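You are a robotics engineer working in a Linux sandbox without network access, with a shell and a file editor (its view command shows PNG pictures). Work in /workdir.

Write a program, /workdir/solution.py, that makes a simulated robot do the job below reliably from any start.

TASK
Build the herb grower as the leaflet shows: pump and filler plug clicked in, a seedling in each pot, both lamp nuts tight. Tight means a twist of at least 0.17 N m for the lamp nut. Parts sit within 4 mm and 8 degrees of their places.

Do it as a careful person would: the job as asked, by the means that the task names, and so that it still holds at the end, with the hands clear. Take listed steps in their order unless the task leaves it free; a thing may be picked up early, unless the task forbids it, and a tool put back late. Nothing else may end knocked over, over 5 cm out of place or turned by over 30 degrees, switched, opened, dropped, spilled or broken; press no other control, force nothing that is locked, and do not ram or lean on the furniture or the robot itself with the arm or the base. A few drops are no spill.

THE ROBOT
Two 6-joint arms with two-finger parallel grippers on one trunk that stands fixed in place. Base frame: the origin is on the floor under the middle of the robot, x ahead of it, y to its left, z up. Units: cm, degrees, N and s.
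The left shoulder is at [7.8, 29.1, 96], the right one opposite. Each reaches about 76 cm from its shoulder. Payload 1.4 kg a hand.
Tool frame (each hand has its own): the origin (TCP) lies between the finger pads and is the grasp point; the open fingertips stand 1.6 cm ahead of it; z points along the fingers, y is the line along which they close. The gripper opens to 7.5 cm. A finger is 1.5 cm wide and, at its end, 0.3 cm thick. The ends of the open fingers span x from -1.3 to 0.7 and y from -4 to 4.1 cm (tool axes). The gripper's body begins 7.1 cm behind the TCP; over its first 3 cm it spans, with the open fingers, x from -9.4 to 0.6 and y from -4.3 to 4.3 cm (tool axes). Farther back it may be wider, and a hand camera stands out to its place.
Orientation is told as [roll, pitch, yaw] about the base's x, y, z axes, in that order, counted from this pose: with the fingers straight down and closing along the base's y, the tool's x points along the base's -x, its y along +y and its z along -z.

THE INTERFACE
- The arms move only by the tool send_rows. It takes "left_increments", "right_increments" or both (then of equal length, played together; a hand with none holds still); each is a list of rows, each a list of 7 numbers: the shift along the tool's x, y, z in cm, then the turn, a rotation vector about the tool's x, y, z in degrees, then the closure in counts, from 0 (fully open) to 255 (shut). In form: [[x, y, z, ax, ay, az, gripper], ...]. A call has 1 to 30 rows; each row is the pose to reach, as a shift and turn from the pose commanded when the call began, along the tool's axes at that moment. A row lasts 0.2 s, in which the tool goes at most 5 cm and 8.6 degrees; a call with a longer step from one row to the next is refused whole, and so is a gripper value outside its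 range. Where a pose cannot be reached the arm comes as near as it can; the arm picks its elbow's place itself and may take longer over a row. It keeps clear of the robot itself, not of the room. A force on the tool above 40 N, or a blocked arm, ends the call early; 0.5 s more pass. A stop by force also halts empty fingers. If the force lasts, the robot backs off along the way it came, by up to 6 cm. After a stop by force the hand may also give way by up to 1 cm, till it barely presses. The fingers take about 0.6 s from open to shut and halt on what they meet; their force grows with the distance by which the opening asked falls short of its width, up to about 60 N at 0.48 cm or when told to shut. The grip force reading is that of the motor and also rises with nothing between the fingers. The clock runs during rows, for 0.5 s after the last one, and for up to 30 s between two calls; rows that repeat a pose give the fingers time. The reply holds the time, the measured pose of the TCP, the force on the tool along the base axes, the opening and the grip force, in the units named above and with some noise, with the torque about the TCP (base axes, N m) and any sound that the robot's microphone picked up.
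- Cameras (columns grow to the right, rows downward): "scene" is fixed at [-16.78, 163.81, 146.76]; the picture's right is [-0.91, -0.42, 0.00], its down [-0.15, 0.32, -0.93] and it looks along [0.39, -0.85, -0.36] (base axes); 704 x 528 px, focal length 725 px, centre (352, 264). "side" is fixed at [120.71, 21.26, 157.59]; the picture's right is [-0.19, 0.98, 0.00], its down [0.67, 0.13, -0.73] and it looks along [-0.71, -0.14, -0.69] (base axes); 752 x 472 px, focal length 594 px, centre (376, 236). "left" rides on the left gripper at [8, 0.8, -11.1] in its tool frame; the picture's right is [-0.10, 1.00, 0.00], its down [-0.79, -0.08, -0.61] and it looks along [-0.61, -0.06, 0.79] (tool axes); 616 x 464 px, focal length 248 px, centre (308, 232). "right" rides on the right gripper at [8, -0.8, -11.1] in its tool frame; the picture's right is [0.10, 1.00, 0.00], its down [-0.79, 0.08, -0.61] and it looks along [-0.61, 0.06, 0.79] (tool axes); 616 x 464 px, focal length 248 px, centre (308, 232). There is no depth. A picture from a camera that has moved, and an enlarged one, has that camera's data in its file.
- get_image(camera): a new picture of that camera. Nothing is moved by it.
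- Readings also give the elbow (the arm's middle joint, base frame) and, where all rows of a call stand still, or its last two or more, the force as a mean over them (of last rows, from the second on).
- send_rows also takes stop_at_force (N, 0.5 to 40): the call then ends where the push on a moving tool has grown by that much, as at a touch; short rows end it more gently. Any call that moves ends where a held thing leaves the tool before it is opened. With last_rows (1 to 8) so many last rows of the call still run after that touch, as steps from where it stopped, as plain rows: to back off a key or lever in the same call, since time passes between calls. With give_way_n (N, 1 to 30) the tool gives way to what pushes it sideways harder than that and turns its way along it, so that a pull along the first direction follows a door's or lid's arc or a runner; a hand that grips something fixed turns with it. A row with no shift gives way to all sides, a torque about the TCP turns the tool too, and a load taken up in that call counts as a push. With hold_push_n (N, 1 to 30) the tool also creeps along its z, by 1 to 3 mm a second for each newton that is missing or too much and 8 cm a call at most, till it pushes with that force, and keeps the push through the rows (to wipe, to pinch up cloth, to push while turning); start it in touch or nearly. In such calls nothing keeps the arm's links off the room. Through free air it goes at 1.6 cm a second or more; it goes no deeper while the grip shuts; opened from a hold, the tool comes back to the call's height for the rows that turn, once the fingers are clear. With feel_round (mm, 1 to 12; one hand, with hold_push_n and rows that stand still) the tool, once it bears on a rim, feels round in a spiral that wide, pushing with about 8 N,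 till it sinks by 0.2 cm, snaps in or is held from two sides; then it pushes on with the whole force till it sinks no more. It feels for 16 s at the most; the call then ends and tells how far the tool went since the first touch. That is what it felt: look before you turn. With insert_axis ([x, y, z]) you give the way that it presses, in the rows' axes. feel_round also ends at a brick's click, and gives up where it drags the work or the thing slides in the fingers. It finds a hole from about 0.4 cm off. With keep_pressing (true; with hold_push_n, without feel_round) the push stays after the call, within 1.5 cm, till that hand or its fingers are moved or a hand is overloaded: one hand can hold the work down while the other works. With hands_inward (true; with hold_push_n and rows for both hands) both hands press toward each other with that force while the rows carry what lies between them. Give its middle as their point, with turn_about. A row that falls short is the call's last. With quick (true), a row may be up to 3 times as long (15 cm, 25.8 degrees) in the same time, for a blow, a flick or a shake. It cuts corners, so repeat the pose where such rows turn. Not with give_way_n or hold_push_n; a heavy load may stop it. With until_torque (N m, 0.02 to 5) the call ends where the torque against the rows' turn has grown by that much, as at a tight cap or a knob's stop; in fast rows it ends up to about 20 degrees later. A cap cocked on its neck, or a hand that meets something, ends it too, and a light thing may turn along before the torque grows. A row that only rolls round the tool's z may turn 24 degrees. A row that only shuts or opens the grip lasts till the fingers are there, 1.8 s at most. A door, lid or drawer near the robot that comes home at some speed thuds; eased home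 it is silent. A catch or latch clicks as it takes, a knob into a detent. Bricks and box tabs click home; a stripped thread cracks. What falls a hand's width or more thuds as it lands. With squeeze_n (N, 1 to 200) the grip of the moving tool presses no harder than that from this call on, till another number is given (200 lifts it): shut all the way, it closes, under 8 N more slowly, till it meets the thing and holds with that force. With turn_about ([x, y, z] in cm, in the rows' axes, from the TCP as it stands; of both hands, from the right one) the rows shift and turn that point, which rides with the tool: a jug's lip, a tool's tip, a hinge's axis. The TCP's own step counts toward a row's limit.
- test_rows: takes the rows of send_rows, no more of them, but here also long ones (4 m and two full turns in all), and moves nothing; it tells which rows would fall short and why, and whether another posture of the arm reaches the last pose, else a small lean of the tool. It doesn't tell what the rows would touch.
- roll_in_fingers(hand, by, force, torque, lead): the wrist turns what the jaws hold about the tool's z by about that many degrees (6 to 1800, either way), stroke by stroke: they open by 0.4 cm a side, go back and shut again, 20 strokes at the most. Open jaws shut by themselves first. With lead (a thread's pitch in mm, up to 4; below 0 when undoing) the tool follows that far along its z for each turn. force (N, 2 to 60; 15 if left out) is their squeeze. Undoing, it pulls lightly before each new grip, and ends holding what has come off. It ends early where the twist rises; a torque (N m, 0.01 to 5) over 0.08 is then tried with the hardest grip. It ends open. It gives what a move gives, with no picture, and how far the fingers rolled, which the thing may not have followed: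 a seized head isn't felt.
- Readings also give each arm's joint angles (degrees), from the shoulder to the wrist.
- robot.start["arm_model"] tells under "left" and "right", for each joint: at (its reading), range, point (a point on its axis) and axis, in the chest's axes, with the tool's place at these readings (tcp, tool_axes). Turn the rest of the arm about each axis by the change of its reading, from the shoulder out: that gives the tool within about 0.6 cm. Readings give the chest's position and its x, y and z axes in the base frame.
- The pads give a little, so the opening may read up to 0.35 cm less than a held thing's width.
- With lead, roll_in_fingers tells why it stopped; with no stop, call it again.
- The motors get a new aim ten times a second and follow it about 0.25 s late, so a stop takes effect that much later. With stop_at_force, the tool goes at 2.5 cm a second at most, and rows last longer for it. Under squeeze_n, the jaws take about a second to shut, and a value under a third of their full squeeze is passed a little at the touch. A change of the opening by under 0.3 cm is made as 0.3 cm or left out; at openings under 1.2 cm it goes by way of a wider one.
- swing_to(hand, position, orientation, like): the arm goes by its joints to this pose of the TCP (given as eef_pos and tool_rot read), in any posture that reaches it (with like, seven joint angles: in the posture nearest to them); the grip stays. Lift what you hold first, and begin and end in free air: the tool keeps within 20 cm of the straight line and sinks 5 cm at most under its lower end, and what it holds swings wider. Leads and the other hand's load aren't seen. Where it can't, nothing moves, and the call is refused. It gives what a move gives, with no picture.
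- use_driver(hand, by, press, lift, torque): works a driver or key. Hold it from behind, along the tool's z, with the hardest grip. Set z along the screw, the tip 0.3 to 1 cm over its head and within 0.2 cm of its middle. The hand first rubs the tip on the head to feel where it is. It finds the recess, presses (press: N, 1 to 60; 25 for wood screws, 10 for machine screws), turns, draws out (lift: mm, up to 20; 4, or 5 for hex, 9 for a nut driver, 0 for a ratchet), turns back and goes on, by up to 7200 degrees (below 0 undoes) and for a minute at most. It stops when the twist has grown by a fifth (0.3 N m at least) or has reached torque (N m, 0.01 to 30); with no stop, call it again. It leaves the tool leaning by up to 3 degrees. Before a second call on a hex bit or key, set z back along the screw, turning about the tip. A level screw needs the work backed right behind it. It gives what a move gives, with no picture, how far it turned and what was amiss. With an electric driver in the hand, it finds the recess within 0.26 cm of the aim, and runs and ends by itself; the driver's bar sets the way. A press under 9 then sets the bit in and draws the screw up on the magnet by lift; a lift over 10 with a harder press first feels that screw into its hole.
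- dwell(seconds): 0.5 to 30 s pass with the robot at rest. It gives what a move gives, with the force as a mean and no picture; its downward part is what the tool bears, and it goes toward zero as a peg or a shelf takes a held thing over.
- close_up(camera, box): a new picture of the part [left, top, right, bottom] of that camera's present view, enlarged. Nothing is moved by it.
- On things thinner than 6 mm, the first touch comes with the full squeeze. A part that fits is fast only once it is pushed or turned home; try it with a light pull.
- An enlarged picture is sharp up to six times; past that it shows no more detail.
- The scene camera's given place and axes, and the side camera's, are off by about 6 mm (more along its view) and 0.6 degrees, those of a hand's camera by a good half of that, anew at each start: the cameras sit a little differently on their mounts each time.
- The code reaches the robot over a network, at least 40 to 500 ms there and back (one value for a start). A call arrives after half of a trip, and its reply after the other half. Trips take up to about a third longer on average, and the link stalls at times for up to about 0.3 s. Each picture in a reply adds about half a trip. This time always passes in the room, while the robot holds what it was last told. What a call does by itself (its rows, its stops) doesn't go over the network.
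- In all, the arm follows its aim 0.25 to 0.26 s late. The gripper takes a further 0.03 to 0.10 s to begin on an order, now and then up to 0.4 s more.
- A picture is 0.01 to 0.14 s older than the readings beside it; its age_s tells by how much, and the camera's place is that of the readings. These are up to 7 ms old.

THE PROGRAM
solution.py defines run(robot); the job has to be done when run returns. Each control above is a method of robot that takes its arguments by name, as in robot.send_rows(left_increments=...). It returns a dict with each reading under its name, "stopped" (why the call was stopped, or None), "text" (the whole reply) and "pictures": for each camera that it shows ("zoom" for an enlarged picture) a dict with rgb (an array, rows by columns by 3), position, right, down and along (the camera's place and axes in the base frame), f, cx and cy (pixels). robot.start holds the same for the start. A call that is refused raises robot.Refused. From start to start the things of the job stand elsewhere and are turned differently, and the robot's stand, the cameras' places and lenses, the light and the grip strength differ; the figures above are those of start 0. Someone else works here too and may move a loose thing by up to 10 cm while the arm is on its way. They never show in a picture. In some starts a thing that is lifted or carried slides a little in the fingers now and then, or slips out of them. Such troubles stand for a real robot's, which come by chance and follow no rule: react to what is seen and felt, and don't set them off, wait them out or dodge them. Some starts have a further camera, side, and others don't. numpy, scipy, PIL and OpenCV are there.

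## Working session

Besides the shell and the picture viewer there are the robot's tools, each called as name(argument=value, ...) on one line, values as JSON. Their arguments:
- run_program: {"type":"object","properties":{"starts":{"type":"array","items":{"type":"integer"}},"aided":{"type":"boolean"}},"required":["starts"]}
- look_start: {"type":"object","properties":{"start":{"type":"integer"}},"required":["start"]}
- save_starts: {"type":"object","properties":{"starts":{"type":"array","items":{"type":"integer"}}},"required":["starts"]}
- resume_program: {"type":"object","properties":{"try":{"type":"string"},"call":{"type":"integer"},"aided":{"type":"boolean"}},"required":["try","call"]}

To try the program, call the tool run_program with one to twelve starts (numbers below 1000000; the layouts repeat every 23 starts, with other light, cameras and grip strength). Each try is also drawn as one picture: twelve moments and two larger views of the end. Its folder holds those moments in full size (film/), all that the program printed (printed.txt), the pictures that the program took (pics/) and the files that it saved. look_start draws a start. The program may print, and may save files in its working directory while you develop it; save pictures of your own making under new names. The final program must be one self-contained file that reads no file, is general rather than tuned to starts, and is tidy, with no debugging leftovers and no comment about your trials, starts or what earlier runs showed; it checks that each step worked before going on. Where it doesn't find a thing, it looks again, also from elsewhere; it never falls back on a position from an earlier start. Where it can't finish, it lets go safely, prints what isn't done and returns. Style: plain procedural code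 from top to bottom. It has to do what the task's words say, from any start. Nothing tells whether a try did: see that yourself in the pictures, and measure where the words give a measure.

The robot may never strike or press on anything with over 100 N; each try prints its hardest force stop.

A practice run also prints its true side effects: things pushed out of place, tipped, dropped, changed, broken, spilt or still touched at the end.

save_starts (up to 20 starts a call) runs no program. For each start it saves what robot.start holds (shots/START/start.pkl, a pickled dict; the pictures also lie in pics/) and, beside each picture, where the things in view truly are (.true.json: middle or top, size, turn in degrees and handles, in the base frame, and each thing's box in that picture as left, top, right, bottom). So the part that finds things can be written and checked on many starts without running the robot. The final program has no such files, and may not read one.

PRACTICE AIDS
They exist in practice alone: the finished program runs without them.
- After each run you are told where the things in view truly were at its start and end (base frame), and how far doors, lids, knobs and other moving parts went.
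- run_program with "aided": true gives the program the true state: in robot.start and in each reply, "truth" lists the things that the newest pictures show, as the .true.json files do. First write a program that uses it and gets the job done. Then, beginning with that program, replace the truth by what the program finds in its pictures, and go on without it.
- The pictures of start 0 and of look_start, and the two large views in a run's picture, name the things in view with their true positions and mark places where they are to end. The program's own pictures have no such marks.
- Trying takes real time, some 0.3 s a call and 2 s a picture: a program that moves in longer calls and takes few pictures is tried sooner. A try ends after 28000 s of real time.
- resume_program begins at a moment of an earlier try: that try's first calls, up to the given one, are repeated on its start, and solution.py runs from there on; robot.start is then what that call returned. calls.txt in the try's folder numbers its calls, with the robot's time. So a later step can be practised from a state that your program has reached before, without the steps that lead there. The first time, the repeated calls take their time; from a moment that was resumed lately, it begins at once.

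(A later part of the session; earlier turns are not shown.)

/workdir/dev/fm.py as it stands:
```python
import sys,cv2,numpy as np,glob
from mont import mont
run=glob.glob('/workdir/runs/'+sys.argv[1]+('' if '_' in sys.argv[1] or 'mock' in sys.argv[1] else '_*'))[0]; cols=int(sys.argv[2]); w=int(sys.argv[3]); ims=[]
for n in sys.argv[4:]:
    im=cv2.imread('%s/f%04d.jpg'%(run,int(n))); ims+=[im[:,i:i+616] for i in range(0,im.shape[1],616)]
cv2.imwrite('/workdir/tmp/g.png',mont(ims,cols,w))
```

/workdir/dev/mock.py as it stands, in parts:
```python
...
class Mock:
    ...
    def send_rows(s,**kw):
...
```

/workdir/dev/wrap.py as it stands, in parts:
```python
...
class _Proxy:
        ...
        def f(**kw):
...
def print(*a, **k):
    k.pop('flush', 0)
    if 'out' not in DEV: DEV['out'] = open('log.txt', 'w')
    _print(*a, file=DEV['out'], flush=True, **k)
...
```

```bash
cd /workdir && dev/show.sh 038_start0 2 620 322 331 301 303 >/dev/null; ls runs/038_start0/f03*.jpg | head -20; cat dev/show.sh; cat dev/pm.py; cat dev/lib.py | head -60
```

```text
runs/038_start0/f0301.jpg
runs/038_start0/f0304.jpg
runs/038_start0/f0314.jpg
runs/038_start0/f0320.jpg
runs/038_start0/f0322.jpg
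runs/038_start0/f0331.jpg
runs/038_start0/f0338.jpg
runs/038_start0/f0340.jpg
runs/038_start0/f0348.jpg
runs/038_start0/f0353.jpg
runs/038_start0/f0356.jpg
runs/038_start0/f0366.jpg
runs/038_start0/f0370.jpg
runs/038_start0/f0378.jpg
runs/038_start0/f0381.jpg
runs/038_start0/f0391.jpg
runs/038_start0/f0397.jpg
runs/038_start0/f0399.jpg
#!/bin/bash
# usage: show.sh RUN cols width [n...]
cd /workdir; r=$1; c=$2; w=$3; shift 3; rm -f tmp/g.png
[ $# = 0 ] && set -- $(ls runs/$r | grep '^f[0-9]' | sed 's/f0*//;s/.jpg//')
python dev/fm.py $r $c $w "$@"
import sys,cv2,glob
from mont import mont
fs=sorted(f for f in glob.glob('/workdir/runs/%s/pics/*.png'%sys.argv[1]) if '/000_' not in f)
fs=eval('fs['+sys.argv[4]+']')
print([f.split('/')[-1] for f in fs])
cv2.imwrite('/workdir/tmp/g.png',mont([cv2.imread(f) for f in fs],int(sys.argv[2]),int(sys.argv[3])))
import sys,json,glob,pickle,os
sys.path.insert(0,'/workdir/src'); sys.path.insert(0,'/workdir/dev')
from kin import *
from mont import mont
np.set_printoptions(precision=2,suppress=True,linewidth=200)
def load(run):
    run=glob.glob(f'/workdir/runs/{run:03d}_*')[0] if isinstance(run,int) else run
    L=pickle.load(open(run+'/log.pkl','rb'))
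    fs=[f for f in sorted(glob.glob(run+'/pics/*.png')) if not os.path.basename(f).startswith('000')]
    P=[l for l in L if l['pics']]
    assert len(fs)==len(P),(len(fs),len(P))
    out=[]
    for f,l in zip(fs,P):
        p=dict(list(l['pics'].values())[0]); p['file']=f; p['cam']=l['kw']['camera']; p['read']=l['read']; p['truth']=l['truth']; p['n']=l['n'];p['cmd']=l['cmd']
        p['C']=pose(p['position'],Rotation.from_matrix(np.array([p['right'],p['down'],p['along']]).T).as_matrix())
        out.append(p)
    return L,out
def proj(p,X,C=None):
    c=apply(inv(p['C'] if C is None else C),X)
    return np.stack([p['f']*c[...,0]/c[...,2]+p['cx']-0.5,p['f']*c[...,1]/c[...,2]+p['cy']-0.5],-1)
def rectify(p,T,ur,vr,s=20,C=None,gamma=1,grid=1,im=None):
    u,v=np.meshgrid(np.arange(ur[0],ur[1],1/s),np.arange(vr[0],vr[1],1/s))
    uv=proj(p,apply(T,np.stack([u,v,u*0],-1)),C).astype(np.float32)
    if im is None: im=cv2.imread(p['file'])
    o=cv2.remap(im,uv[...,0],uv[...,1],cv2.INTER_CUBIC)
    o=(255*(o/255.)**gamma).astype(np.uint8)
    g=o.copy()
    if grid:
      for a in np.arange(np.ceil(ur[0]/grid)*grid,ur[1],grid):
        x=int(round((a-ur[0])*s)); cv2.line(g,(x,0),(x,9999),(0,0,255) if abs(a)<1e-6 else (255,255,0),1); cv2.putText(o,'%g'%a,(x+1,10),0,0.33,(0,0,255),1)
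      for a in np.arange(np.ceil(vr[0]/grid)*grid,vr[1],grid):
        y=int(round((a-vr[0])*s)); cv2.line(g,(0,y),(9999,y),(0,0,255) if abs(a)<1e-6 else (255,255,0),1); cv2.putText(o,'%g'%a,(1,y-1),0,0.33,(0,0,255),1)
    return cv2.addWeighted(o,0.72,g,0.28,0)
def use(*fs):
    import __main__
    for f in fs: exec(compile(open('/workdir/'+f).read(),f,'exec'),__main__.__dict__)
def toview(p,eye=None):
    return dict(lab=cv2.cvtColor(cv2.GaussianBlur(cv2.imread(p['file']),(0,0),0.7),cv2.COLOR_BGR2Lab),f=p['f'],centre=np.array([p['cx'],p['cy']])-0.5,eye=eye or dict(T=p['C'].copy(),doubt=(1,1)),arms=[],p=p)
def draw(view,lines,s=1,project=None):
    import __main__
    im=cv2.resize(cv2.cvtColor(view['lab'],cv2.COLOR_Lab2BGR),None,fx=s,fy=s,interpolation=cv2.INTER_CUBIC)
    for l in lines:
        if l['view'] is view:
            px=(__main__.project(view,apply(l['body']['T'],l['local']))[0]+0.5)*s-0.5
            for q,g in zip(px,l.get('good',np.ones(len(px)))): cv2.circle(im,(int(q[0]*16),int(q[1]*16)),10,(255,255,0) if g else (0,0,255),-1,cv2.LINE_AA,4)
    return im
import time
SRC=['kin','geo','hand','parts','arms','see','fit','calib','survey','ground','find','plan','skills','seat','job']
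def useall(): use(*[f'src/{f}.py' for f in SRC if os.path.exists(f'/workdir/src/{f}.py')])
def calls(run):
    if os.path.exists(run+'/log.pkl'): return pickle.load(open(run+'/log.pkl','rb'))
    f=open(run+'/calls.pkl','rb'); L=[]
    try:
        while 1: L.append(pickle.load(f))
    except Exception: return L[0],L[1:]
class Done(Exception): pass
class Replay:
    class Refused(Exception): pass
    def __init__(s,run):
        s.run=run; s.start,s.log=calls(run); s.i=0; s.k=0[ WARN:0@0.031] global loadsave.cpp:275 findDecoder imread_('/workdir/runs/038_start0/f0303.jpg'): can't open/read file: check file path/integrity
Traceback (most recent call last):
  File "/workdir/dev/fm.py", line 5, in <module>
    im=cv2.imread('%s/f%04d.jpg'%(run,int(n))); ims+=[im[:,i:i+616] for i in range(0,im.shape[1],616)]
                                                                                     ^^^^^^^^
AttributeError: 'NoneType' object has no attribute 'shape'
```

View /workdir/tmp/g.png

```text
The path /workdir/tmp/g.png does not exist. Please provide a valid path.
```

```bash
cd /workdir && dev/show.sh 038_start0 3 560 322 331 304 314
```

```text
(no output)
```

View /workdir/tmp/g.png

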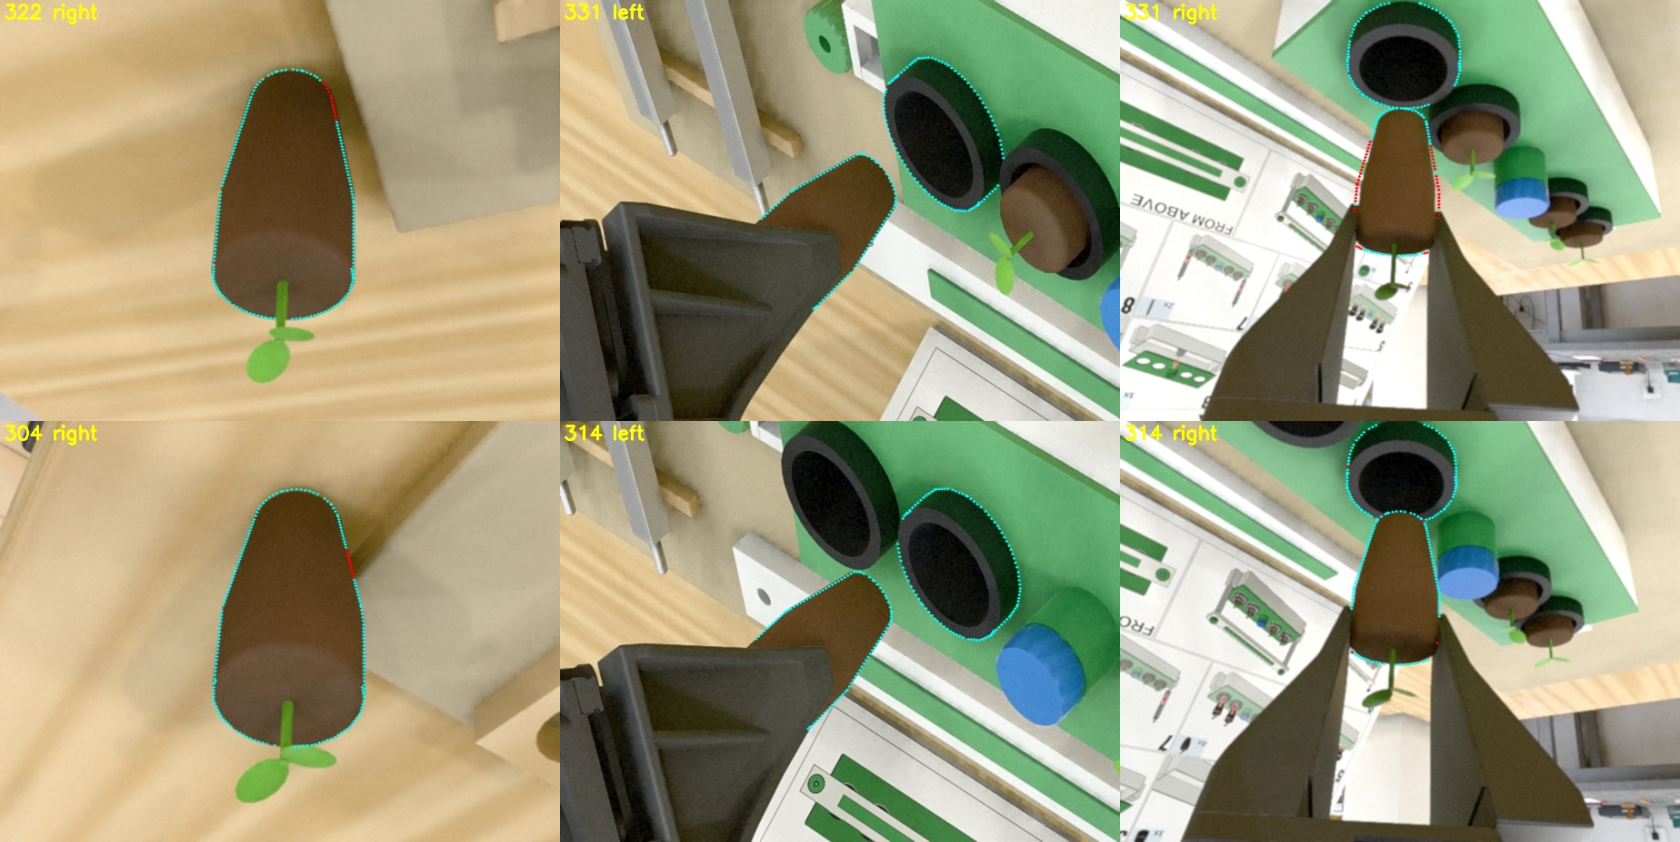

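```bash
cd /workdir && cat dev/build.sh dev/y2.py; cat > solution.py <<'E'
def run(robot):
    def g(c, sq, n=1):
        r = robot.send_rows(right_increments=[[0,0,0,0,0,0,c]]*n, squeeze_n=sq)
        return r
    t = robot.start['time']
    for c, sq, n in ((163,5,1),(255,2,6),(255,3,6),(255,5,6)):
        out = []
        for i in range(n):
            r0 = g(104, 200) if out or c != 163 else robot.start
            r = g(c, sq); r2 = g(c, sq, 2)
            out.append('%.2f/%.1f(%.1fs)%s>%.2f/%.1f' % (r['right_grip_width'], r['right_grip_force'], r['time']-r0['time'], '!' if r['stopped'] else '', r2['right_grip_width'], r2['right_grip_force']))
        print(c, sq, *out)
E
```

```text
#!/bin/bash
# usage: build.sh [dev file replacing job's run]
cd /workdir; : > tmp/sol.py
for f in kin geo hand parts arms see fit calib survey ground find plan skills seat job; do [ -f src/$f.py ] && cat src/$f.py >> tmp/sol.py; done
if [ "$1" = final ]; then grep -v '# DEV$' tmp/sol.py > solution.py; else cat tmp/sol.py "$@" dev/wrap.py > solution.py; fi
python -m py_compile solution.py; wc -l solution.py
def raw(hand, counts, n=1, **kw):
    r = JOB['robot'].send_rows(**{hand + '_increments': [[0] * 6 + [counts]] * n}, **kw)
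    _print('%.1f' % r['time'], 'asked %.2f' % (7.5 - counts / 34.3), kw, r[hand + '_grip_width'], r[hand + '_grip_force'], r[hand + '_eef_pos'], r['stopped'])
def run(robot):
    JOB['robot'] = robot
    n = len(os.listdir('/workdir/tmp/cnt')); open('/workdir/tmp/cnt/%d' % n, 'w')
    c = (189, 255, 162)[n]
    raw('left', c, squeeze_n=5); raw('left', c, squeeze_n=5)
    robot.close_up(camera='left', box=[228, 130, 428, 280])
```

resume_program(try="038_start0", call=325)

```text
start 0: the program ran to its end; ended at 627 s after 56 calls; force stops 0; side effects: hg plug3 broken; hg plug3 is still touched; picture: runs/039_start0/film.png
truly, at the start (base frame, cm): grower tank middle [52.0, 12.5, 77.9], turned -90.0 degrees; pot deck middle [64.5, 39.5, 76.4], turned -90.0 degrees; grow pot middle [42.3, 58.2, 75.8], turned 177.0 degrees; seedling plug middle [41.0, -22.0, 78.2], turned -85.0 degrees; grow pot middle [54.0, 43.0, 77.0], turned -90.0 degrees; seedling plug middle [46.2, -14.8, 78.2], turned -53.0 degrees; grow pot middle [43.6, 36.9, 77.0], turned -158.0 degrees; seedling plug middle [37.6, -27.7, 77.3], turned -103.0 degrees; grow pot middle [42.2, 14.3, 77.0], turned -91.0 degrees; seedling plug middle [66.8, -31.1, 77.3], turned -44.0 degrees; lamp post middle [60.6, -17.5, 76.4], turned -90.0 degrees; lamp post middle [60.6, -24.0, 76.4], turned -90.0 degrees; lamp bar middle [66.8, 5.0, 75.7], turned -90.0 degrees; water pump middle [48.1, 51.5, 76.2], turned -147.0 degrees; filler plug middle [37.0, 44.8, 74.9], turned 141.0 degrees; lamp nut middle [57.6, -10.5, 75.5], turned -115.0 degrees
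truly, at the end (base frame, cm): grower tank middle [52.0, 12.5, 77.9], turned -90.0 degrees; pot deck middle [52.0, 12.4, 81.7], turned -90.0 degrees; grow pot middle [52.0, 23.0, 80.2], turned 80.0 degrees; seedling plug middle [52.2, 17.7, 81.8], turned -89.0 degrees; grow pot middle [52.1, 17.7, 80.2], turned -163.0 degrees; seedling plug middle [51.9, 22.9, 81.8], turned -10.0 degrees; grow pot middle [52.0, 1.8, 80.2], turned -160.0 degrees; seedling plug middle [52.0, 7.1, 81.8], turned 4.0 degrees; grow pot middle [52.0, 7.2, 80.2], turned 178.0 degrees; seedling plug middle [67.7, -31.3, 77.3], turned -44.0 degrees; lamp post middle [60.6, -17.5, 76.4], turned -90.0 degrees; lamp post middle [60.6, -24.0, 76.4], turned -90.0 degrees; lamp bar middle [66.8, 5.0, 75.7], turned -90.0 degrees; water pump middle [52.0, 12.5, 77.9], turned -110.0 degrees; filler plug middle [52.0, 12.4, 83.6], turned 25.0 degrees; lamp nut middle [57.6, -10.5, 75.5], turned -115.0 degrees
163 5 2.70/1.7(2.3s)!>2.70/2.7
255 2 2.61/5.9(2.0s)>2.61/5.9 2.61/6.2(2.0s)>2.61/6.2 2.64/6.4(2.3s)>2.61/5.7 2.61/5.4(2.0s)>2.61/5.3 2.67/3.6(1.8s)>2.67/2.9 2.73/2.2(2.0s)>2.73/1.8
255 3 2.67/3.7(2.2s)>2.67/3.9 2.67/5.0(2.0s)>2.67/4.6 2.64/5.3(2.0s)>2.64/5.4 2.64/5.9(2.0s)>2.64/6.3 2.64/5.6(2.0s)>2.64/5.9 2.70/3.4(1.9s)>2.70/2.8
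255 5 2.64/7.3(2.0s)>2.64/7.3 2.70/3.8(1.8s)>2.70/4.1 2.64/7.4(2.0s)>2.64/7.1 2.64/6.5(1.9s)>2.64/6.3 2.64/6.0(2.0s)>2.64/6.5 2.70/3.1(1.8s)>2.70/3.1
```

```bash
cd /workdir && cat > solution.py <<'E'
def run(robot):
    def g(cs, sq):
        return robot.send_rows(right_increments=[[0,0,0,0,0,0,c] for c in cs], squeeze_n=sq)
    for sq in (200, 2):
      for c in (150, 153, 155, 156, 157, 158, 159):
        out = []
        for i in range(4):
            r0 = g([c - 14], sq); r = g([c, c], sq)
            out.append('%.2f>%.2f/%.1f(%.1fs)%s' % (r0['right_grip_width'], r['right_grip_width'], r['right_grip_force'], r['time']-r0['time'], '!' if r['stopped'] else ''))
        print(c, sq, *out)
E
```

```text
(no output)
```

resume_program(try="038_start0", call=325)

```text
start 0: the program ran to its end; ended at 674 s after 112 calls; force stops 0; side effects: hg plug3 broken; picture: runs/040_start0/film.png
truly, at the start (base frame, cm): grower tank middle [52.0, 12.5, 77.9], turned -90.0 degrees; pot deck middle [64.5, 39.5, 76.4], turned -90.0 degrees; grow pot middle [42.3, 58.2, 75.8], turned 177.0 degrees; seedling plug middle [41.0, -22.0, 78.2], turned -85.0 degrees; grow pot middle [54.0, 43.0, 77.0], turned -90.0 degrees; seedling plug middle [46.2, -14.8, 78.2], turned -53.0 degrees; grow pot middle [43.6, 36.9, 77.0], turned -158.0 degrees; seedling plug middle [37.6, -27.7, 77.3], turned -103.0 degrees; grow pot middle [42.2, 14.3, 77.0], turned -91.0 degrees; seedling plug middle [66.8, -31.1, 77.3], turned -44.0 degrees; lamp post middle [60.6, -17.5, 76.4], turned -90.0 degrees; lamp post middle [60.6, -24.0, 76.4], turned -90.0 degrees; lamp bar middle [66.8, 5.0, 75.7], turned -90.0 degrees; water pump middle [48.1, 51.5, 76.2], turned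 -147.0 degrees; filler plug middle [37.0, 44.8, 74.9], turned 141.0 degrees; lamp nut middle [57.6, -10.5, 75.5], turned -115.0 degrees
truly, at the end (base frame, cm): grower tank middle [52.0, 12.5, 77.9], turned -90.0 degrees; pot deck middle [52.0, 12.4, 81.7], turned -90.0 degrees; grow pot middle [52.0, 23.0, 80.2], turned 80.0 degrees; seedling plug middle [52.2, 17.7, 81.8], turned -89.0 degrees; grow pot middle [52.1, 17.7, 80.2], turned -163.0 degrees; seedling plug middle [51.9, 22.9, 81.8], turned -10.0 degrees; grow pot middle [52.0, 1.8, 80.2], turned -160.0 degrees; seedling plug middle [52.0, 7.1, 81.8], turned 4.0 degrees; grow pot middle [52.0, 7.2, 80.2], turned 178.0 degrees; seedling plug middle [66.9, -31.1, 77.3], turned -44.0 degrees; lamp post middle [60.6, -17.5, 76.4], turned -90.0 degrees; lamp post middle [60.6, -24.0, 76.4], turned -90.0 degrees; lamp bar middle [66.8, 5.0, 75.7], turned -90.0 degrees; filler plug middle [52.0, 12.4, 83.6], turned 25.0 degrees; lamp nut middle [57.6, -10.5, 75.5], turned -115.0 degrees; lamp nut middle [39.7, -8.2, 75.5], turned 44.0 degrees
150 200 3.48>3.06/0.1(1.0s) 3.48>3.06/0.0(1.0s) 3.48>3.06/0.0(1.0s) 3.48>3.06/0.1(1.0s)
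153 200 3.36>3.00/0.7(0.9s) 3.39>3.00/0.4(1.0s) 3.39>3.00/0.8(0.9s) 3.42>3.00/0.4(1.0s)
155 200 3.30>2.94/2.1(1.0s) 3.33>2.97/1.4(5.8s) 3.36>2.94/0.0(1.7s) 3.33>2.94/0.2(1.0s)
156 200 3.33>2.94/0.1(1.4s) 3.33>2.94/0.0(1.2s) 3.33>2.94/0.1(1.2s) 3.33>2.94/0.1(1.1s)
157 200 3.33>2.85/0.0(1.1s) 3.33>2.85/0.1(1.2s) 3.33>2.85/0.1(1.1s) 3.33>2.85/0.1(1.2s)
158 200 3.24>2.85/0.1(0.9s) 3.24>2.85/0.2(1.0s) 3.24>2.85/0.0(1.0s) 3.24>2.85/0.0(1.0s)
159 200 3.24>2.85/0.1(1.0s) 3.24>2.85/0.0(1.1s) 3.24>2.85/0.1(1.2s) 3.24>2.85/0.0(1.4s)
150 2 3.54>3.15/0.0(1.0s) 3.54>3.15/0.1(1.2s) 3.54>2.94/0.1(1.2s) 3.54>3.15/0.0(1.2s)
153 2 3.45>2.85/0.0(1.1s) 3.45>3.03/0.0(1.2s) 3.45>2.85/0.1(1.2s) 3.45>3.03/0.1(1.0s)
155 2 3.33>2.94/0.1(1.0s) 3.33>2.94/0.1(1.1s) 3.33>2.94/0.1(1.0s) 3.33>2.94/0.0(1.1s)
156 2 3.33>2.94/0.0(1.0s) 3.33>2.76/0.1(1.2s) 3.36>2.97/0.0(1.1s) 3.36>2.97/0.1(1.0s)
157 2 3.27>2.97/0.1(0.9s) 3.27>2.85/0.0(0.9s) 3.27>2.85/0.0(1.0s) 3.27>2.85/0.0(1.0s)
158 2 3.27>2.85/0.1(1.0s) 3.27>2.85/0.1(1.1s) 3.27>2.85/0.1(1.0s) 3.27>2.85/0.0(1.2s)
159 2 3.27>2.85/0.1(1.1s) 3.27>2.67/0.1(1.2s) 3.27>2.85/0.1(1.1s) 3.27>2.85/0.1(1.0s)
```

```bash
cd /workdir && cat > solution.py <<'E'
def run(robot):
    def g(cs, sq):
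        return robot.send_rows(right_increments=[[0,0,0,0,0,0,c] for c in cs], squeeze_n=sq)
    first = True
    for sq in (1, 2, 3, 5):
      for c in (104, 125, 70):
        out = []
        for i in range(8):
            r0 = robot.start if first else g([c + i], sq); r = g([255], sq); first = False
            out.append('%.2f/%.1f(%.1f)%s' % (r['right_grip_width'], r['right_grip_force'], r['time']-r0['time'], '!' if r['stopped'] else ''))
        print(c, sq, *out)
E
```

```text
(no output)
```

resume_program(try="038_start0", call=325)

```text
start 0: the program ran to its end; ended at 846 s after 191 calls; force stops 0; side effects: hg plug3 broken; hg plug3 is still touched; picture: runs/041_start0/film.png
truly, at the start (base frame, cm): grower tank middle [52.0, 12.5, 77.9], turned -90.0 degrees; pot deck middle [64.5, 39.5, 76.4], turned -90.0 degrees; grow pot middle [42.3, 58.2, 75.8], turned 177.0 degrees; seedling plug middle [41.0, -22.0, 78.2], turned -85.0 degrees; grow pot middle [54.0, 43.0, 77.0], turned -90.0 degrees; seedling plug middle [46.2, -14.8, 78.2], turned -53.0 degrees; grow pot middle [43.6, 36.9, 77.0], turned -158.0 degrees; seedling plug middle [37.6, -27.7, 77.3], turned -103.0 degrees; grow pot middle [42.2, 14.3, 77.0], turned -91.0 degrees; seedling plug middle [66.8, -31.1, 77.3], turned -44.0 degrees; lamp post middle [60.6, -17.5, 76.4], turned -90.0 degrees; lamp post middle [60.6, -24.0, 76.4], turned -90.0 degrees; lamp bar middle [66.8, 5.0, 75.7], turned -90.0 degrees; water pump middle [48.1, 51.5, 76.2], turned -147.0 degrees; filler plug middle [37.0, 44.8, 74.9], turned 141.0 degrees; lamp nut middle [57.6, -10.5, 75.5], turned -115.0 degrees
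truly, at the end (base frame, cm): grower tank middle [52.0, 12.5, 77.9], turned -90.0 degrees; pot deck middle [52.0, 12.4, 81.7], turned -90.0 degrees; grow pot middle [52.0, 23.0, 80.2], turned 80.0 degrees; seedling plug middle [52.2, 17.7, 81.8], turned -89.0 degrees; grow pot middle [52.1, 17.7, 80.2], turned -163.0 degrees; seedling plug middle [51.9, 22.9, 81.8], turned -10.0 degrees; grow pot middle [52.0, 1.8, 80.2], turned -160.0 degrees; seedling plug middle [52.0, 7.1, 81.8], turned 4.0 degrees; grow pot middle [52.0, 7.2, 80.2], turned 178.0 degrees; seedling plug middle [67.4, -31.2, 77.3], turned -43.0 degrees; lamp post middle [60.6, -17.5, 76.4], turned -90.0 degrees; lamp post middle [60.6, -24.0, 76.4], turned -90.0 degrees; lamp bar middle [66.8, 5.0, 75.7], turned -90.0 degrees; filler plug middle [52.0, 12.4, 83.6], turned 25.0 degrees; lamp nut middle [57.6, -10.5, 75.5], turned -115.0 degrees; lamp nut middle [39.7, -8.2, 75.5], turned 44.0 degrees
104 1 2.91/2.7(1.8) 2.94/1.8(1.8) 2.91/3.1(1.8) 2.88/4.2(1.8) 3.00/1.0(1.6) 2.79/10.9(1.6) 3.00/0.4(1.5) 2.94/2.6(1.6)
125 1 2.91/3.4(1.4) 2.88/4.3(1.4) 2.85/4.6(1.4) 2.91/2.6(1.4) 2.73/17.8(1.4) 2.79/5.1(1.3) 2.76/5.5(1.4) 2.88/1.0(1.2)
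70 1 2.76/5.0(2.7) 2.70/19.0(2.4) 2.73/4.8(2.5) 2.61/16.3(2.6) 2.67/3.9(2.5) 2.58/6.1(3.2) 2.49/17.9(2.6) 2.61/1.6(2.6)
104 2 2.55/3.2(2.0) 2.58/2.5(1.9) 2.55/3.1(2.0) 2.52/5.0(2.0) 2.58/2.8(1.8) 2.55/3.8(2.0) 2.49/6.8(2.5) 2.55/3.9(2.0)
125 2 2.58/2.0(1.7) 2.61/0.8(1.6) 2.43/12.8(1.5) 2.58/2.5(1.4) 2.55/3.6(1.6) 2.49/6.4(2.1) 2.49/5.7(1.6) 2.49/6.1(1.5)
70 2 2.49/6.3(2.8) 2.49/6.1(2.7) 2.49/6.0(2.8) 2.43/20.8(2.8) 2.55/3.7(2.6) 2.58/2.0(2.6) 2.55/3.7(2.6) 2.58/1.8(2.6)
104 3 2.49/6.5(2.1) 2.40/20.3(2.0) 2.55/2.9(1.9) 2.58/1.6(2.0) 2.49/6.9(2.0) 2.49/6.1(2.0) 2.55/2.8(2.0) 2.46/7.3(2.0)
125 3 2.49/7.4(2.1) 2.40/20.5(1.7) 2.40/19.6(1.6) 2.49/5.4(1.6) 2.49/5.9(1.6) 2.49/6.3(1.6) 2.49/5.8(1.6) 2.49/6.0(1.6)
70 3 2.46/6.6(3.3) 2.49/6.2(2.8) 2.49/6.0(2.6) 2.49/5.9(2.8) 2.40/19.9(2.6) 2.46/7.3(3.3) 2.46/7.0(3.0) 2.46/7.0(3.2)
104 5 2.49/5.2(2.2) 2.43/7.9(2.0) 2.52/3.9(2.0) 2.37/18.0(1.8) 2.46/7.5(2.5) 2.52/3.7(1.8) 2.49/4.4(1.9) 2.43/8.2(2.0)
125 5 2.43/9.3(1.7) 2.43/9.1(1.8) 2.43/9.4(1.8) 2.46/6.9(2.1) 2.52/3.6(1.6) 2.49/5.1(1.6) 2.46/6.4(2.1) 2.46/5.9(1.6)
70 5 2.52/3.6(2.6) 2.52/2.6(2.6) 2.52/3.8(2.8) 2.43/9.7(3.5) 2.46/7.0(3.3) 2.43/8.4(2.7) 2.52/4.9(2.6) 2.49/4.7(2.6)
```

```bash
cd /workdir && sed -n 1,30p runs/040_start0/calls.txt | cut -c1-250; cat > solution.py <<'E'
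def run(robot):
    def g(cs, **kw):
        return robot.send_rows(right_increments=[[0,0,0,0,0,0,c] for c in cs], **kw)
    for c in (153, 155, 156, 157, 158, 159):
      for o in (14, 30, 50):
        out = []
        for i in range(5):
            r0 = g([c - o - i]); r = g([c])
            out.append('%.2f>%.2f/%.1f(%.1fs)%s' % (r0['right_grip_width'], r['right_grip_width'], r['right_grip_force'], r['time']-r0['time'], '!' if r['stopped'] else ''))
        print(c, o, *out)
E
```

```text
1 3.9 s send_rows
2 4.0 s get_image
3 4.1 s get_image
4 6.1 s send_rows
5 6.2 s get_image
6 6.3 s get_image
7 8.4 s send_rows
8 8.4 s get_image
9 8.6 s get_image
10 11.4 s send_rows
11 11.5 s get_image
12 11.6 s get_image
13 13.9 s send_rows
14 14.0 s get_image
15 14.1 s get_image
16 16.8 s send_rows
17 16.9 s get_image
18 17.0 s get_image
19 19.2 s send_rows
20 19.3 s get_image
21 19.4 s get_image
22 22.1 s send_rows
23 22.2 s get_image
24 22.3 s get_image
25 25.0 s send_rows
26 25.1 s get_image
27 25.2 s get_image
28 27.6 s send_rows
29 27.7 s get_image
30 27.8 s get_image
```

resume_program(try="038_start0", call=325)

```text
start 0: the program ran to its end; ended at 749 s after 180 calls; force stops 0; side effects: hg plug3 broken; picture: runs/042_start0/film.png
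truly, at the start (base frame, cm): grower tank middle [52.0, 12.5, 77.9], turned -90.0 degrees; pot deck middle [64.5, 39.5, 76.4], turned -90.0 degrees; grow pot middle [42.3, 58.2, 75.8], turned 177.0 degrees; seedling plug middle [41.0, -22.0, 78.2], turned -85.0 degrees; grow pot middle [54.0, 43.0, 77.0], turned -90.0 degrees; seedling plug middle [46.2, -14.8, 78.2], turned -53.0 degrees; grow pot middle [43.6, 36.9, 77.0], turned -158.0 degrees; seedling plug middle [37.6, -27.7, 77.3], turned -103.0 degrees; grow pot middle [42.2, 14.3, 77.0], turned -91.0 degrees; seedling plug middle [66.8, -31.1, 77.3], turned -44.0 degrees; lamp post middle [60.6, -17.5, 76.4], turned -90.0 degrees; lamp post middle [60.6, -24.0, 76.4], turned -90.0 degrees; lamp bar middle [66.8, 5.0, 75.7], turned -90.0 degrees; water pump middle [48.1, 51.5, 76.2], turned -147.0 degrees; filler plug middle [37.0, 44.8, 74.9], turned 141.0 degrees; lamp nut middle [57.6, -10.5, 75.5], turned -115.0 degrees
truly, at the end (base frame, cm): grower tank middle [52.0, 12.5, 77.9], turned -90.0 degrees; pot deck middle [52.0, 12.4, 81.7], turned -90.0 degrees; grow pot middle [52.0, 23.0, 80.2], turned 80.0 degrees; seedling plug middle [52.2, 17.7, 81.8], turned -89.0 degrees; grow pot middle [52.1, 17.7, 80.2], turned -163.0 degrees; seedling plug middle [51.9, 22.9, 81.8], turned -10.0 degrees; grow pot middle [52.0, 1.8, 80.2], turned -160.0 degrees; seedling plug middle [52.0, 7.1, 81.8], turned 4.0 degrees; grow pot middle [52.0, 7.2, 80.2], turned 178.0 degrees; seedling plug middle [66.8, -31.1, 77.3], turned -44.0 degrees; lamp post middle [60.6, -17.5, 76.4], turned -90.0 degrees; lamp post middle [60.6, -24.0, 76.4], turned -90.0 degrees; lamp bar middle [66.8, 5.0, 75.7], turned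 -90.0 degrees; filler plug middle [52.0, 12.4, 83.6], turned 25.0 degrees; lamp nut middle [57.6, -10.5, 75.5], turned -115.0 degrees; lamp nut middle [39.7, -8.2, 75.5], turned 44.0 degrees
153 14 3.36>3.00/0.6(1.3s) 3.48>3.00/0.9(0.8s) 3.51>3.00/0.0(1.0s) 3.51>3.00/0.0(1.0s) 3.51>3.03/0.5(0.8s)
153 30 3.93>3.03/0.4(5.6s) 3.93>3.03/0.6(5.5s) 3.93>3.03/0.2(0.8s) 3.93>3.03/0.3(5.6s) 4.02>3.03/0.2(0.8s)
153 50 4.44>3.03/0.0(5.6s) 4.53>3.03/0.0(0.9s) 4.53>3.03/0.1(1.0s) 4.53>3.03/0.1(0.9s) 4.62>3.03/0.0(1.0s)
155 14 3.33>2.97/1.8(1.3s) 3.36>2.97/1.2(5.6s) 3.48>2.82/7.2(1.2s) 3.42>2.94/1.9(0.9s) 3.45>2.97/0.8(0.8s)
155 30 3.87>2.94/0.0(1.7s) 3.84>2.94/0.1(1.0s) 3.84>2.94/0.1(1.0s) 3.93>2.94/0.1(1.0s) 3.93>2.94/0.1(0.9s)
155 50 4.44>2.94/0.0(0.8s) 4.44>2.94/0.0(1.0s) 4.44>2.94/0.0(1.0s) 4.53>2.94/0.1(1.0s) 4.53>2.94/0.1(0.9s)
156 14 3.33>2.94/0.0(0.8s) 3.33>2.94/0.1(1.0s) 3.33>2.94/0.0(1.0s) 3.45>2.94/0.1(0.8s) 3.45>2.94/0.1(0.9s)
156 30 3.84>2.94/0.0(1.0s) 3.84>2.94/0.0(0.9s) 3.84>2.94/0.1(1.0s) 3.84>2.94/0.1(0.9s) 3.93>2.94/0.2(1.0s)
156 50 4.35>2.94/0.1(1.0s) 4.44>2.94/0.1(1.0s) 4.44>2.94/0.0(1.0s) 4.44>2.94/0.1(1.0s) 4.53>2.94/0.1(1.0s)
157 14 3.24>2.85/0.0(1.2s) 3.33>2.85/0.0(0.8s) 3.33>2.85/0.1(1.0s) 3.33>2.85/0.0(0.9s) 3.45>2.85/0.1(1.2s)
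157 30 3.75>2.85/0.1(0.9s) 3.84>2.85/0.1(0.8s) 3.84>2.85/0.1(1.0s) 3.84>2.85/0.0(0.8s) 3.84>2.85/0.1(1.0s)
157 50 4.35>2.85/0.2(1.0s) 4.35>2.85/0.1(1.0s) 4.44>2.85/0.1(0.9s) 4.44>2.85/0.0(1.0s) 4.44>2.85/0.0(1.0s)
158 14 3.24>2.85/0.1(0.8s) 3.24>2.85/0.0(0.8s) 3.33>2.85/0.2(1.0s) 3.33>2.85/0.0(1.0s) 3.33>2.85/0.1(0.8s)
158 30 3.75>2.85/0.1(1.0s) 3.75>2.85/0.0(1.0s) 3.84>2.85/0.1(0.9s) 3.84>2.85/0.0(1.0s) 3.84>2.85/0.2(0.9s)
158 50 4.35>2.85/0.0(1.0s) 4.35>2.85/0.1(0.9s) 4.35>2.85/0.0(1.0s) 4.44>2.85/0.1(1.0s) 4.44>2.85/0.1(1.0s)
159 14 3.24>2.85/0.1(1.0s) 3.24>2.85/0.1(1.2s) 3.24>2.85/0.1(1.0s) 3.33>2.85/0.0(1.0s) 3.33>2.85/0.1(0.8s)
159 30 3.75>2.85/0.1(0.9s) 3.75>2.85/0.0(0.8s) 3.75>2.85/0.0(0.9s) 3.84>2.85/0.0(0.8s) 3.84>2.85/0.1(0.9s)
159 50 4.35>2.85/0.0(1.0s) 4.35>2.85/0.0(1.0s) 4.35>2.85/0.0(1.0s) 4.35>2.85/0.0(1.0s) 4.44>2.85/0.0(0.9s)
```

```bash
cd /workdir && cat > solution.py <<'E'
def run(robot):
    def g(cs, sq):
        return robot.send_rows(right_increments=[[0,0,0,0,0,0,c] for c in cs], squeeze_n=sq)
    for c, d, sq in ((158, 10, 2), (159, 10, 2), (159, 10, 1), (158, 9, 2), (158, 11, 2), (161, 10, 2), (159, 10, 3)):
        out = []
        for i in range(10):
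            r0 = g([c - d], sq); r = g([c], sq); r2 = g([c, c], sq)
            out.append('%.2f>%.2f/%.1f(%.1fs)%s>%.1f' % (r0['right_grip_width'], r['right_grip_width'], r['right_grip_force'], r['time']-r0['time'], '!' if r['stopped'] else '', r2['right_grip_force']))
            g([104 + 2 * i], sq)
        print(c, d, sq, *out)
E
```

```text
(no output)
```

resume_program(try="038_start0", call=325)

```text
start 0: the program ran to its end; ended at 857 s after 280 calls; force stops 0; side effects: hg plug3 broken; picture: runs/043_start0/film.png
truly, at the start (base frame, cm): grower tank middle [52.0, 12.5, 77.9], turned -90.0 degrees; pot deck middle [64.5, 39.5, 76.4], turned -90.0 degrees; grow pot middle [42.3, 58.2, 75.8], turned 177.0 degrees; seedling plug middle [41.0, -22.0, 78.2], turned -85.0 degrees; grow pot middle [54.0, 43.0, 77.0], turned -90.0 degrees; seedling plug middle [46.2, -14.8, 78.2], turned -53.0 degrees; grow pot middle [43.6, 36.9, 77.0], turned -158.0 degrees; seedling plug middle [37.6, -27.7, 77.3], turned -103.0 degrees; grow pot middle [42.2, 14.3, 77.0], turned -91.0 degrees; seedling plug middle [66.8, -31.1, 77.3], turned -44.0 degrees; lamp post middle [60.6, -17.5, 76.4], turned -90.0 degrees; lamp post middle [60.6, -24.0, 76.4], turned -90.0 degrees; lamp bar middle [66.8, 5.0, 75.7], turned -90.0 degrees; water pump middle [48.1, 51.5, 76.2], turned -147.0 degrees; filler plug middle [37.0, 44.8, 74.9], turned 141.0 degrees; lamp nut middle [57.6, -10.5, 75.5], turned -115.0 degrees
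truly, at the end (base frame, cm): grower tank middle [52.0, 12.5, 77.9], turned -90.0 degrees; pot deck middle [52.0, 12.4, 81.7], turned -90.0 degrees; grow pot middle [52.0, 23.0, 80.2], turned 80.0 degrees; seedling plug middle [52.2, 17.7, 81.8], turned -89.0 degrees; grow pot middle [52.1, 17.7, 80.2], turned -163.0 degrees; seedling plug middle [51.9, 22.9, 81.8], turned -10.0 degrees; grow pot middle [52.0, 1.8, 80.2], turned -160.0 degrees; seedling plug middle [52.0, 7.1, 81.8], turned 4.0 degrees; grow pot middle [52.0, 7.2, 80.2], turned 178.0 degrees; seedling plug middle [66.9, -31.2, 77.3], turned -44.0 degrees; lamp post middle [60.6, -17.5, 76.4], turned -90.0 degrees; lamp post middle [60.6, -24.0, 76.4], turned -90.0 degrees; lamp bar middle [66.8, 5.0, 75.7], turned -90.0 degrees; filler plug middle [52.0, 12.4, 83.6], turned 25.0 degrees; lamp nut middle [57.6, -10.5, 75.5], turned -115.0 degrees; lamp nut middle [39.7, -8.2, 75.5], turned 44.0 degrees
158 10 2 3.18>2.85/5.2(1.0s)!>5.3 2.97>2.88/4.8(0.9s)!>4.4 3.18>2.85/4.6(1.0s)!>5.2 3.06>2.88/0.1(1.3s)>0.0 3.09>2.79/0.0(1.3s)>0.1 3.18>2.79/0.1(0.8s)>0.1 3.00>2.61/0.1(0.8s)>0.1 3.21>2.82/0.1(1.3s)>0.1 3.12>2.82/0.0(1.2s)>0.0 3.12>2.73/0.0(1.3s)>0.3
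159 10 2 3.03>2.79/0.1(1.3s)>0.1 2.91>2.82/0.0(1.3s)>0.0 2.91>2.91/0.1(1.2s)>0.0 3.12>2.82/0.0(0.8s)>0.0 3.03>2.61/0.0(0.8s)>0.1 3.03>2.73/0.0(0.8s)>0.0 3.12>2.82/0.0(0.8s)>0.0 3.12>2.82/0.0(1.3s)>0.0 3.03>2.61/0.0(1.2s)>2.4 3.09>2.79/0.1(1.3s)>0.0
159 10 1 2.91>2.79/0.1(1.3s)>0.0 2.91>2.82/0.0(1.3s)>0.2 2.91>2.82/0.0(1.3s)>0.1 3.00>2.64/0.0(1.3s)>0.2 3.06>2.67/0.0(0.8s)>0.1 3.18>2.76/0.1(0.8s)>0.1 2.97>2.88/0.1(1.3s)>0.1 3.18>2.88/0.1(1.3s)>0.1 3.18>2.76/0.0(0.8s)>0.1 3.06>2.67/0.0(1.3s)>0.1
158 9 2 3.18>2.76/0.1(1.3s)>0.0 2.97>2.88/0.1(1.3s)>0.1 3.18>2.88/0.1(1.3s)>0.0 3.06>2.67/0.1(0.8s)>0.1 3.09>2.67/0.2(0.8s)>0.1 2.97>2.88/0.1(1.3s)>0.0 2.97>2.88/0.1(1.3s)>0.1 3.18>2.88/0.0(1.3s)>0.1 3.09>2.79/0.1(1.3s)>0.0 3.09>2.79/0.0(0.8s)>0.0
158 11 2 3.00>2.61/0.0(0.8s)>0.0 3.21>2.91/0.1(1.3s)>0.1 3.21>2.79/0.2(1.3s)>0.1 3.09>2.70/0.1(1.3s)>0.0 3.00>2.91/0.1(1.3s)>0.1 3.21>2.79/0.0(0.8s)>0.1 3.21>2.79/0.2(1.3s)>0.0 3.21>2.91/0.1(1.3s)>0.1 3.12>2.82/0.0(1.3s)>0.0 3.12>2.73/0.2(1.3s)>0.1
161 10 2 2.91>2.82/0.0(1.3s)>0.1 3.12>2.73/0.1(0.8s)>0.1 2.91>2.61/0.0(1.3s)>0.0 3.12>2.73/0.1(1.2s)>0.0 3.03>2.64/0.2(1.3s)>0.1 3.03>2.64/0.1(0.8s)>0.1 2.94>2.55/0.0(0.8s)>0.0 2.94>2.55/0.0(0.8s)>0.0 2.85>2.76/0.1(1.3s)>0.1 3.09>2.67/0.0(1.3s)>0.0
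159 10 3 2.97>2.67/0.0(1.2s)>0.1 3.00>2.70/0.1(0.8s)>0.1 3.18>2.88/0.1(0.8s)>0.1 3.09>2.79/0.1(0.8s)>0.1 3.09>2.79/0.0(0.8s)>0.1 3.18>2.79/0.1(1.3s)>0.1 3.18>2.88/0.1(1.3s)>0.2 3.21>2.79/0.1(1.3s)>0.0 3.09>2.79/0.1(1.3s)>0.0 3.09>2.79/0.1(1.3s)>0.0
```

```bash
cd /workdir && rm -rf tmp/cnt; mkdir -p tmp/cnt; cat > solution.py <<'E'
import os
def run(robot):
    def g(cs, sq):
        return robot.send_rows(right_increments=[[0,0,0,0,0,0,c] for c in cs], squeeze_n=sq)
    n = len(os.listdir('/workdir/tmp/cnt')); open('/workdir/tmp/cnt/%d' % n, 'w')
    c0, c, sq = ((146, 255, 1), (146, 158, 1), (149, 255, 2))[n]
    out = []
    for i in range(30):
        r0 = g([c0], 200); r = g([c], sq)
        out.append('%.2f>%.2f/%.1f(%.1f)%s' % (r0['right_grip_width'], r['right_grip_width'], r['right_grip_force'], r['time']-r0['time'], '!' if r['stopped'] else ''))
        g([100 + i % 10], 200)
    print(c0, c, sq, *out)
E
```

```text
(no output)
```

resume_program(try="038_start0", call=325)

```text
start 0: the program ran to its end; ended at 640 s after 90 calls; force stops 0; side effects: none; picture: runs/044_start0/film.png
truly, at the start (base frame, cm): grower tank middle [52.0, 12.5, 77.9], turned -90.0 degrees; pot deck middle [64.5, 39.5, 76.4], turned -90.0 degrees; grow pot middle [42.3, 58.2, 75.8], turned 177.0 degrees; seedling plug middle [41.0, -22.0, 78.2], turned -85.0 degrees; grow pot middle [54.0, 43.0, 77.0], turned -90.0 degrees; seedling plug middle [46.2, -14.8, 78.2], turned -53.0 degrees; grow pot middle [43.6, 36.9, 77.0], turned -158.0 degrees; seedling plug middle [37.6, -27.7, 77.3], turned -103.0 degrees; grow pot middle [42.2, 14.3, 77.0], turned -91.0 degrees; seedling plug middle [66.8, -31.1, 77.3], turned -44.0 degrees; lamp post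 middle [60.6, -17.5, 76.4], turned -90.0 degrees; lamp post middle [60.6, -24.0, 76.4], turned -90.0 degrees; lamp bar middle [66.8, 5.0, 75.7], turned -90.0 degrees; water pump middle [48.1, 51.5, 76.2], turned -147.0 degrees; filler plug middle [37.0, 44.8, 74.9], turned 141.0 degrees; lamp nut middle [57.6, -10.5, 75.5], turned -115.0 degrees
truly, at the end (base frame, cm): grower tank middle [52.0, 12.5, 77.9], turned -90.0 degrees; pot deck middle [52.0, 12.4, 81.7], turned -90.0 degrees; grow pot middle [52.0, 23.0, 80.2], turned 80.0 degrees; seedling plug middle [52.2, 17.7, 81.8], turned -89.0 degrees; grow pot middle [52.1, 17.7, 80.2], turned -163.0 degrees; seedling plug middle [51.9, 22.9, 81.8], turned -10.0 degrees; grow pot middle [52.0, 1.8, 80.2], turned -160.0 degrees; seedling plug middle [52.0, 7.1, 81.8], turned 4.0 degrees; grow pot middle [52.0, 7.2, 80.2], turned 178.0 degrees; seedling plug middle [66.9, -31.2, 77.3], turned -43.0 degrees; lamp post middle [60.6, -17.5, 76.4], turned -90.0 degrees; lamp post middle [60.6, -24.0, 76.4], turned -90.0 degrees; lamp bar middle [66.8, 5.0, 75.7], turned -90.0 degrees; filler plug middle [52.0, 12.4, 83.6], turned 25.0 degrees; lamp nut middle [57.6, -10.5, 75.5], turned -115.0 degrees; lamp nut middle [39.7, -8.2, 75.5], turned 44.0 degrees
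146 255 1 3.18>2.85/4.9(1.0) 3.15>2.85/5.2(0.9) 3.24>2.97/1.2(1.0) 3.18>2.85/5.2(1.0) 3.15>2.85/5.2(1.2) 3.24>2.91/3.3(0.9) 3.21>2.88/4.3(1.2) 3.18>2.85/4.3(1.4) 3.15>2.91/3.3(0.9) 3.21>2.88/3.9(1.0) 3.18>2.85/5.3(1.0) 3.15>2.85/5.6(0.9) 3.15>2.91/3.4(1.0) 3.21>2.94/1.9(0.8) 3.24>2.97/1.8(0.9) 3.15>2.85/5.6(1.0) 3.15>2.85/5.3(1.0) 3.24>2.91/2.9(0.9) 3.21>2.88/4.4(1.0) 3.18>2.91/3.1(0.8) 3.21>2.88/4.1(1.0) 3.18>2.88/4.5(1.0) 3.18>2.91/2.7(1.0) 3.21>2.94/2.2(0.9) 3.24>2.91/3.3(0.9) 3.21>2.88/4.4(1.0) 3.18>2.91/3.4(0.9) 3.21>2.88/4.2(0.9) 3.18>2.88/4.9(1.0) 3.18>2.85/5.2(1.0)
```

resume_program(try="038_start0", call=325)

```text
start 0: the program ran to its end; ended at 642 s after 90 calls; force stops 0; side effects: none; picture: runs/045_start0/film.png
truly, at the start (base frame, cm): grower tank middle [52.0, 12.5, 77.9], turned -90.0 degrees; pot deck middle [64.5, 39.5, 76.4], turned -90.0 degrees; grow pot middle [42.3, 58.2, 75.8], turned 177.0 degrees; seedling plug middle [41.0, -22.0, 78.2], turned -85.0 degrees; grow pot middle [54.0, 43.0, 77.0], turned -90.0 degrees; seedling plug middle [46.2, -14.8, 78.2], turned -53.0 degrees; grow pot middle [43.6, 36.9, 77.0], turned -158.0 degrees; seedling plug middle [37.6, -27.7, 77.3], turned -103.0 degrees; grow pot middle [42.2, 14.3, 77.0], turned -91.0 degrees; seedling plug middle [66.8, -31.1, 77.3], turned -44.0 degrees; lamp post middle [60.6, -17.5, 76.4], turned -90.0 degrees; lamp post middle [60.6, -24.0, 76.4], turned -90.0 degrees; lamp bar middle [66.8, 5.0, 75.7], turned -90.0 degrees; water pump middle [48.1, 51.5, 76.2], turned -147.0 degrees; filler plug middle [37.0, 44.8, 74.9], turned 141.0 degrees; lamp nut middle [57.6, -10.5, 75.5], turned -115.0 degrees
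truly, at the end (base frame, cm): grower tank middle [52.0, 12.5, 77.9], turned -90.0 degrees; pot deck middle [52.0, 12.4, 81.7], turned -90.0 degrees; grow pot middle [52.0, 23.0, 80.2], turned 80.0 degrees; seedling plug middle [52.2, 17.7, 81.8], turned -89.0 degrees; grow pot middle [52.1, 17.7, 80.2], turned -163.0 degrees; seedling plug middle [51.9, 22.9, 81.8], turned -10.0 degrees; grow pot middle [52.0, 1.8, 80.2], turned -160.0 degrees; seedling plug middle [52.0, 7.1, 81.8], turned 4.0 degrees; grow pot middle [52.0, 7.2, 80.2], turned 178.0 degrees; seedling plug middle [66.9, -31.2, 77.3], turned -43.0 degrees; lamp post middle [60.6, -17.5, 76.4], turned -90.0 degrees; lamp post middle [60.6, -24.0, 76.4], turned -90.0 degrees; lamp bar middle [66.8, 5.0, 75.7], turned -90.0 degrees; filler plug middle [52.0, 12.4, 83.6], turned 25.0 degrees; lamp nut middle [57.6, -10.5, 75.5], turned -115.0 degrees; lamp nut middle [39.7, -8.2, 75.5], turned 44.0 degrees
146 158 1 3.18>2.85/4.9(1.3) 3.15>2.85/5.2(1.2) 3.24>2.91/3.2(1.0) 3.21>2.88/4.3(0.8) 3.18>2.91/2.2(1.2) 3.21>2.88/4.0(0.8) 3.18>2.88/4.9(1.3)! 3.18>2.85/5.6(1.3)! 3.15>2.91/2.9(1.2) 3.21>2.88/4.0(1.3) 3.18>2.85/5.3(1.1)! 3.15>2.85/5.9(1.0)! 3.24>2.91/3.1(1.0) 3.21>2.88/4.4(0.8) 3.18>2.85/5.5(1.0)! 3.15>2.85/5.4(1.0)! 3.24>2.91/3.7(1.0) 3.21>2.94/2.0(1.3) 3.24>2.91/3.0(1.3) 3.21>2.88/4.7(0.8) 3.18>2.91/2.6(1.2) 3.21>2.94/2.4(0.8) 3.24>2.97/1.8(0.8) 3.18>2.85/5.1(1.0)! 3.15>2.85/5.6(0.8) 3.24>2.97/0.7(1.3) 3.18>2.85/5.0(1.0)! 3.15>2.85/5.1(0.9)! 3.24>2.91/3.3(0.8) 3.21>2.88/4.5(1.3)
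```

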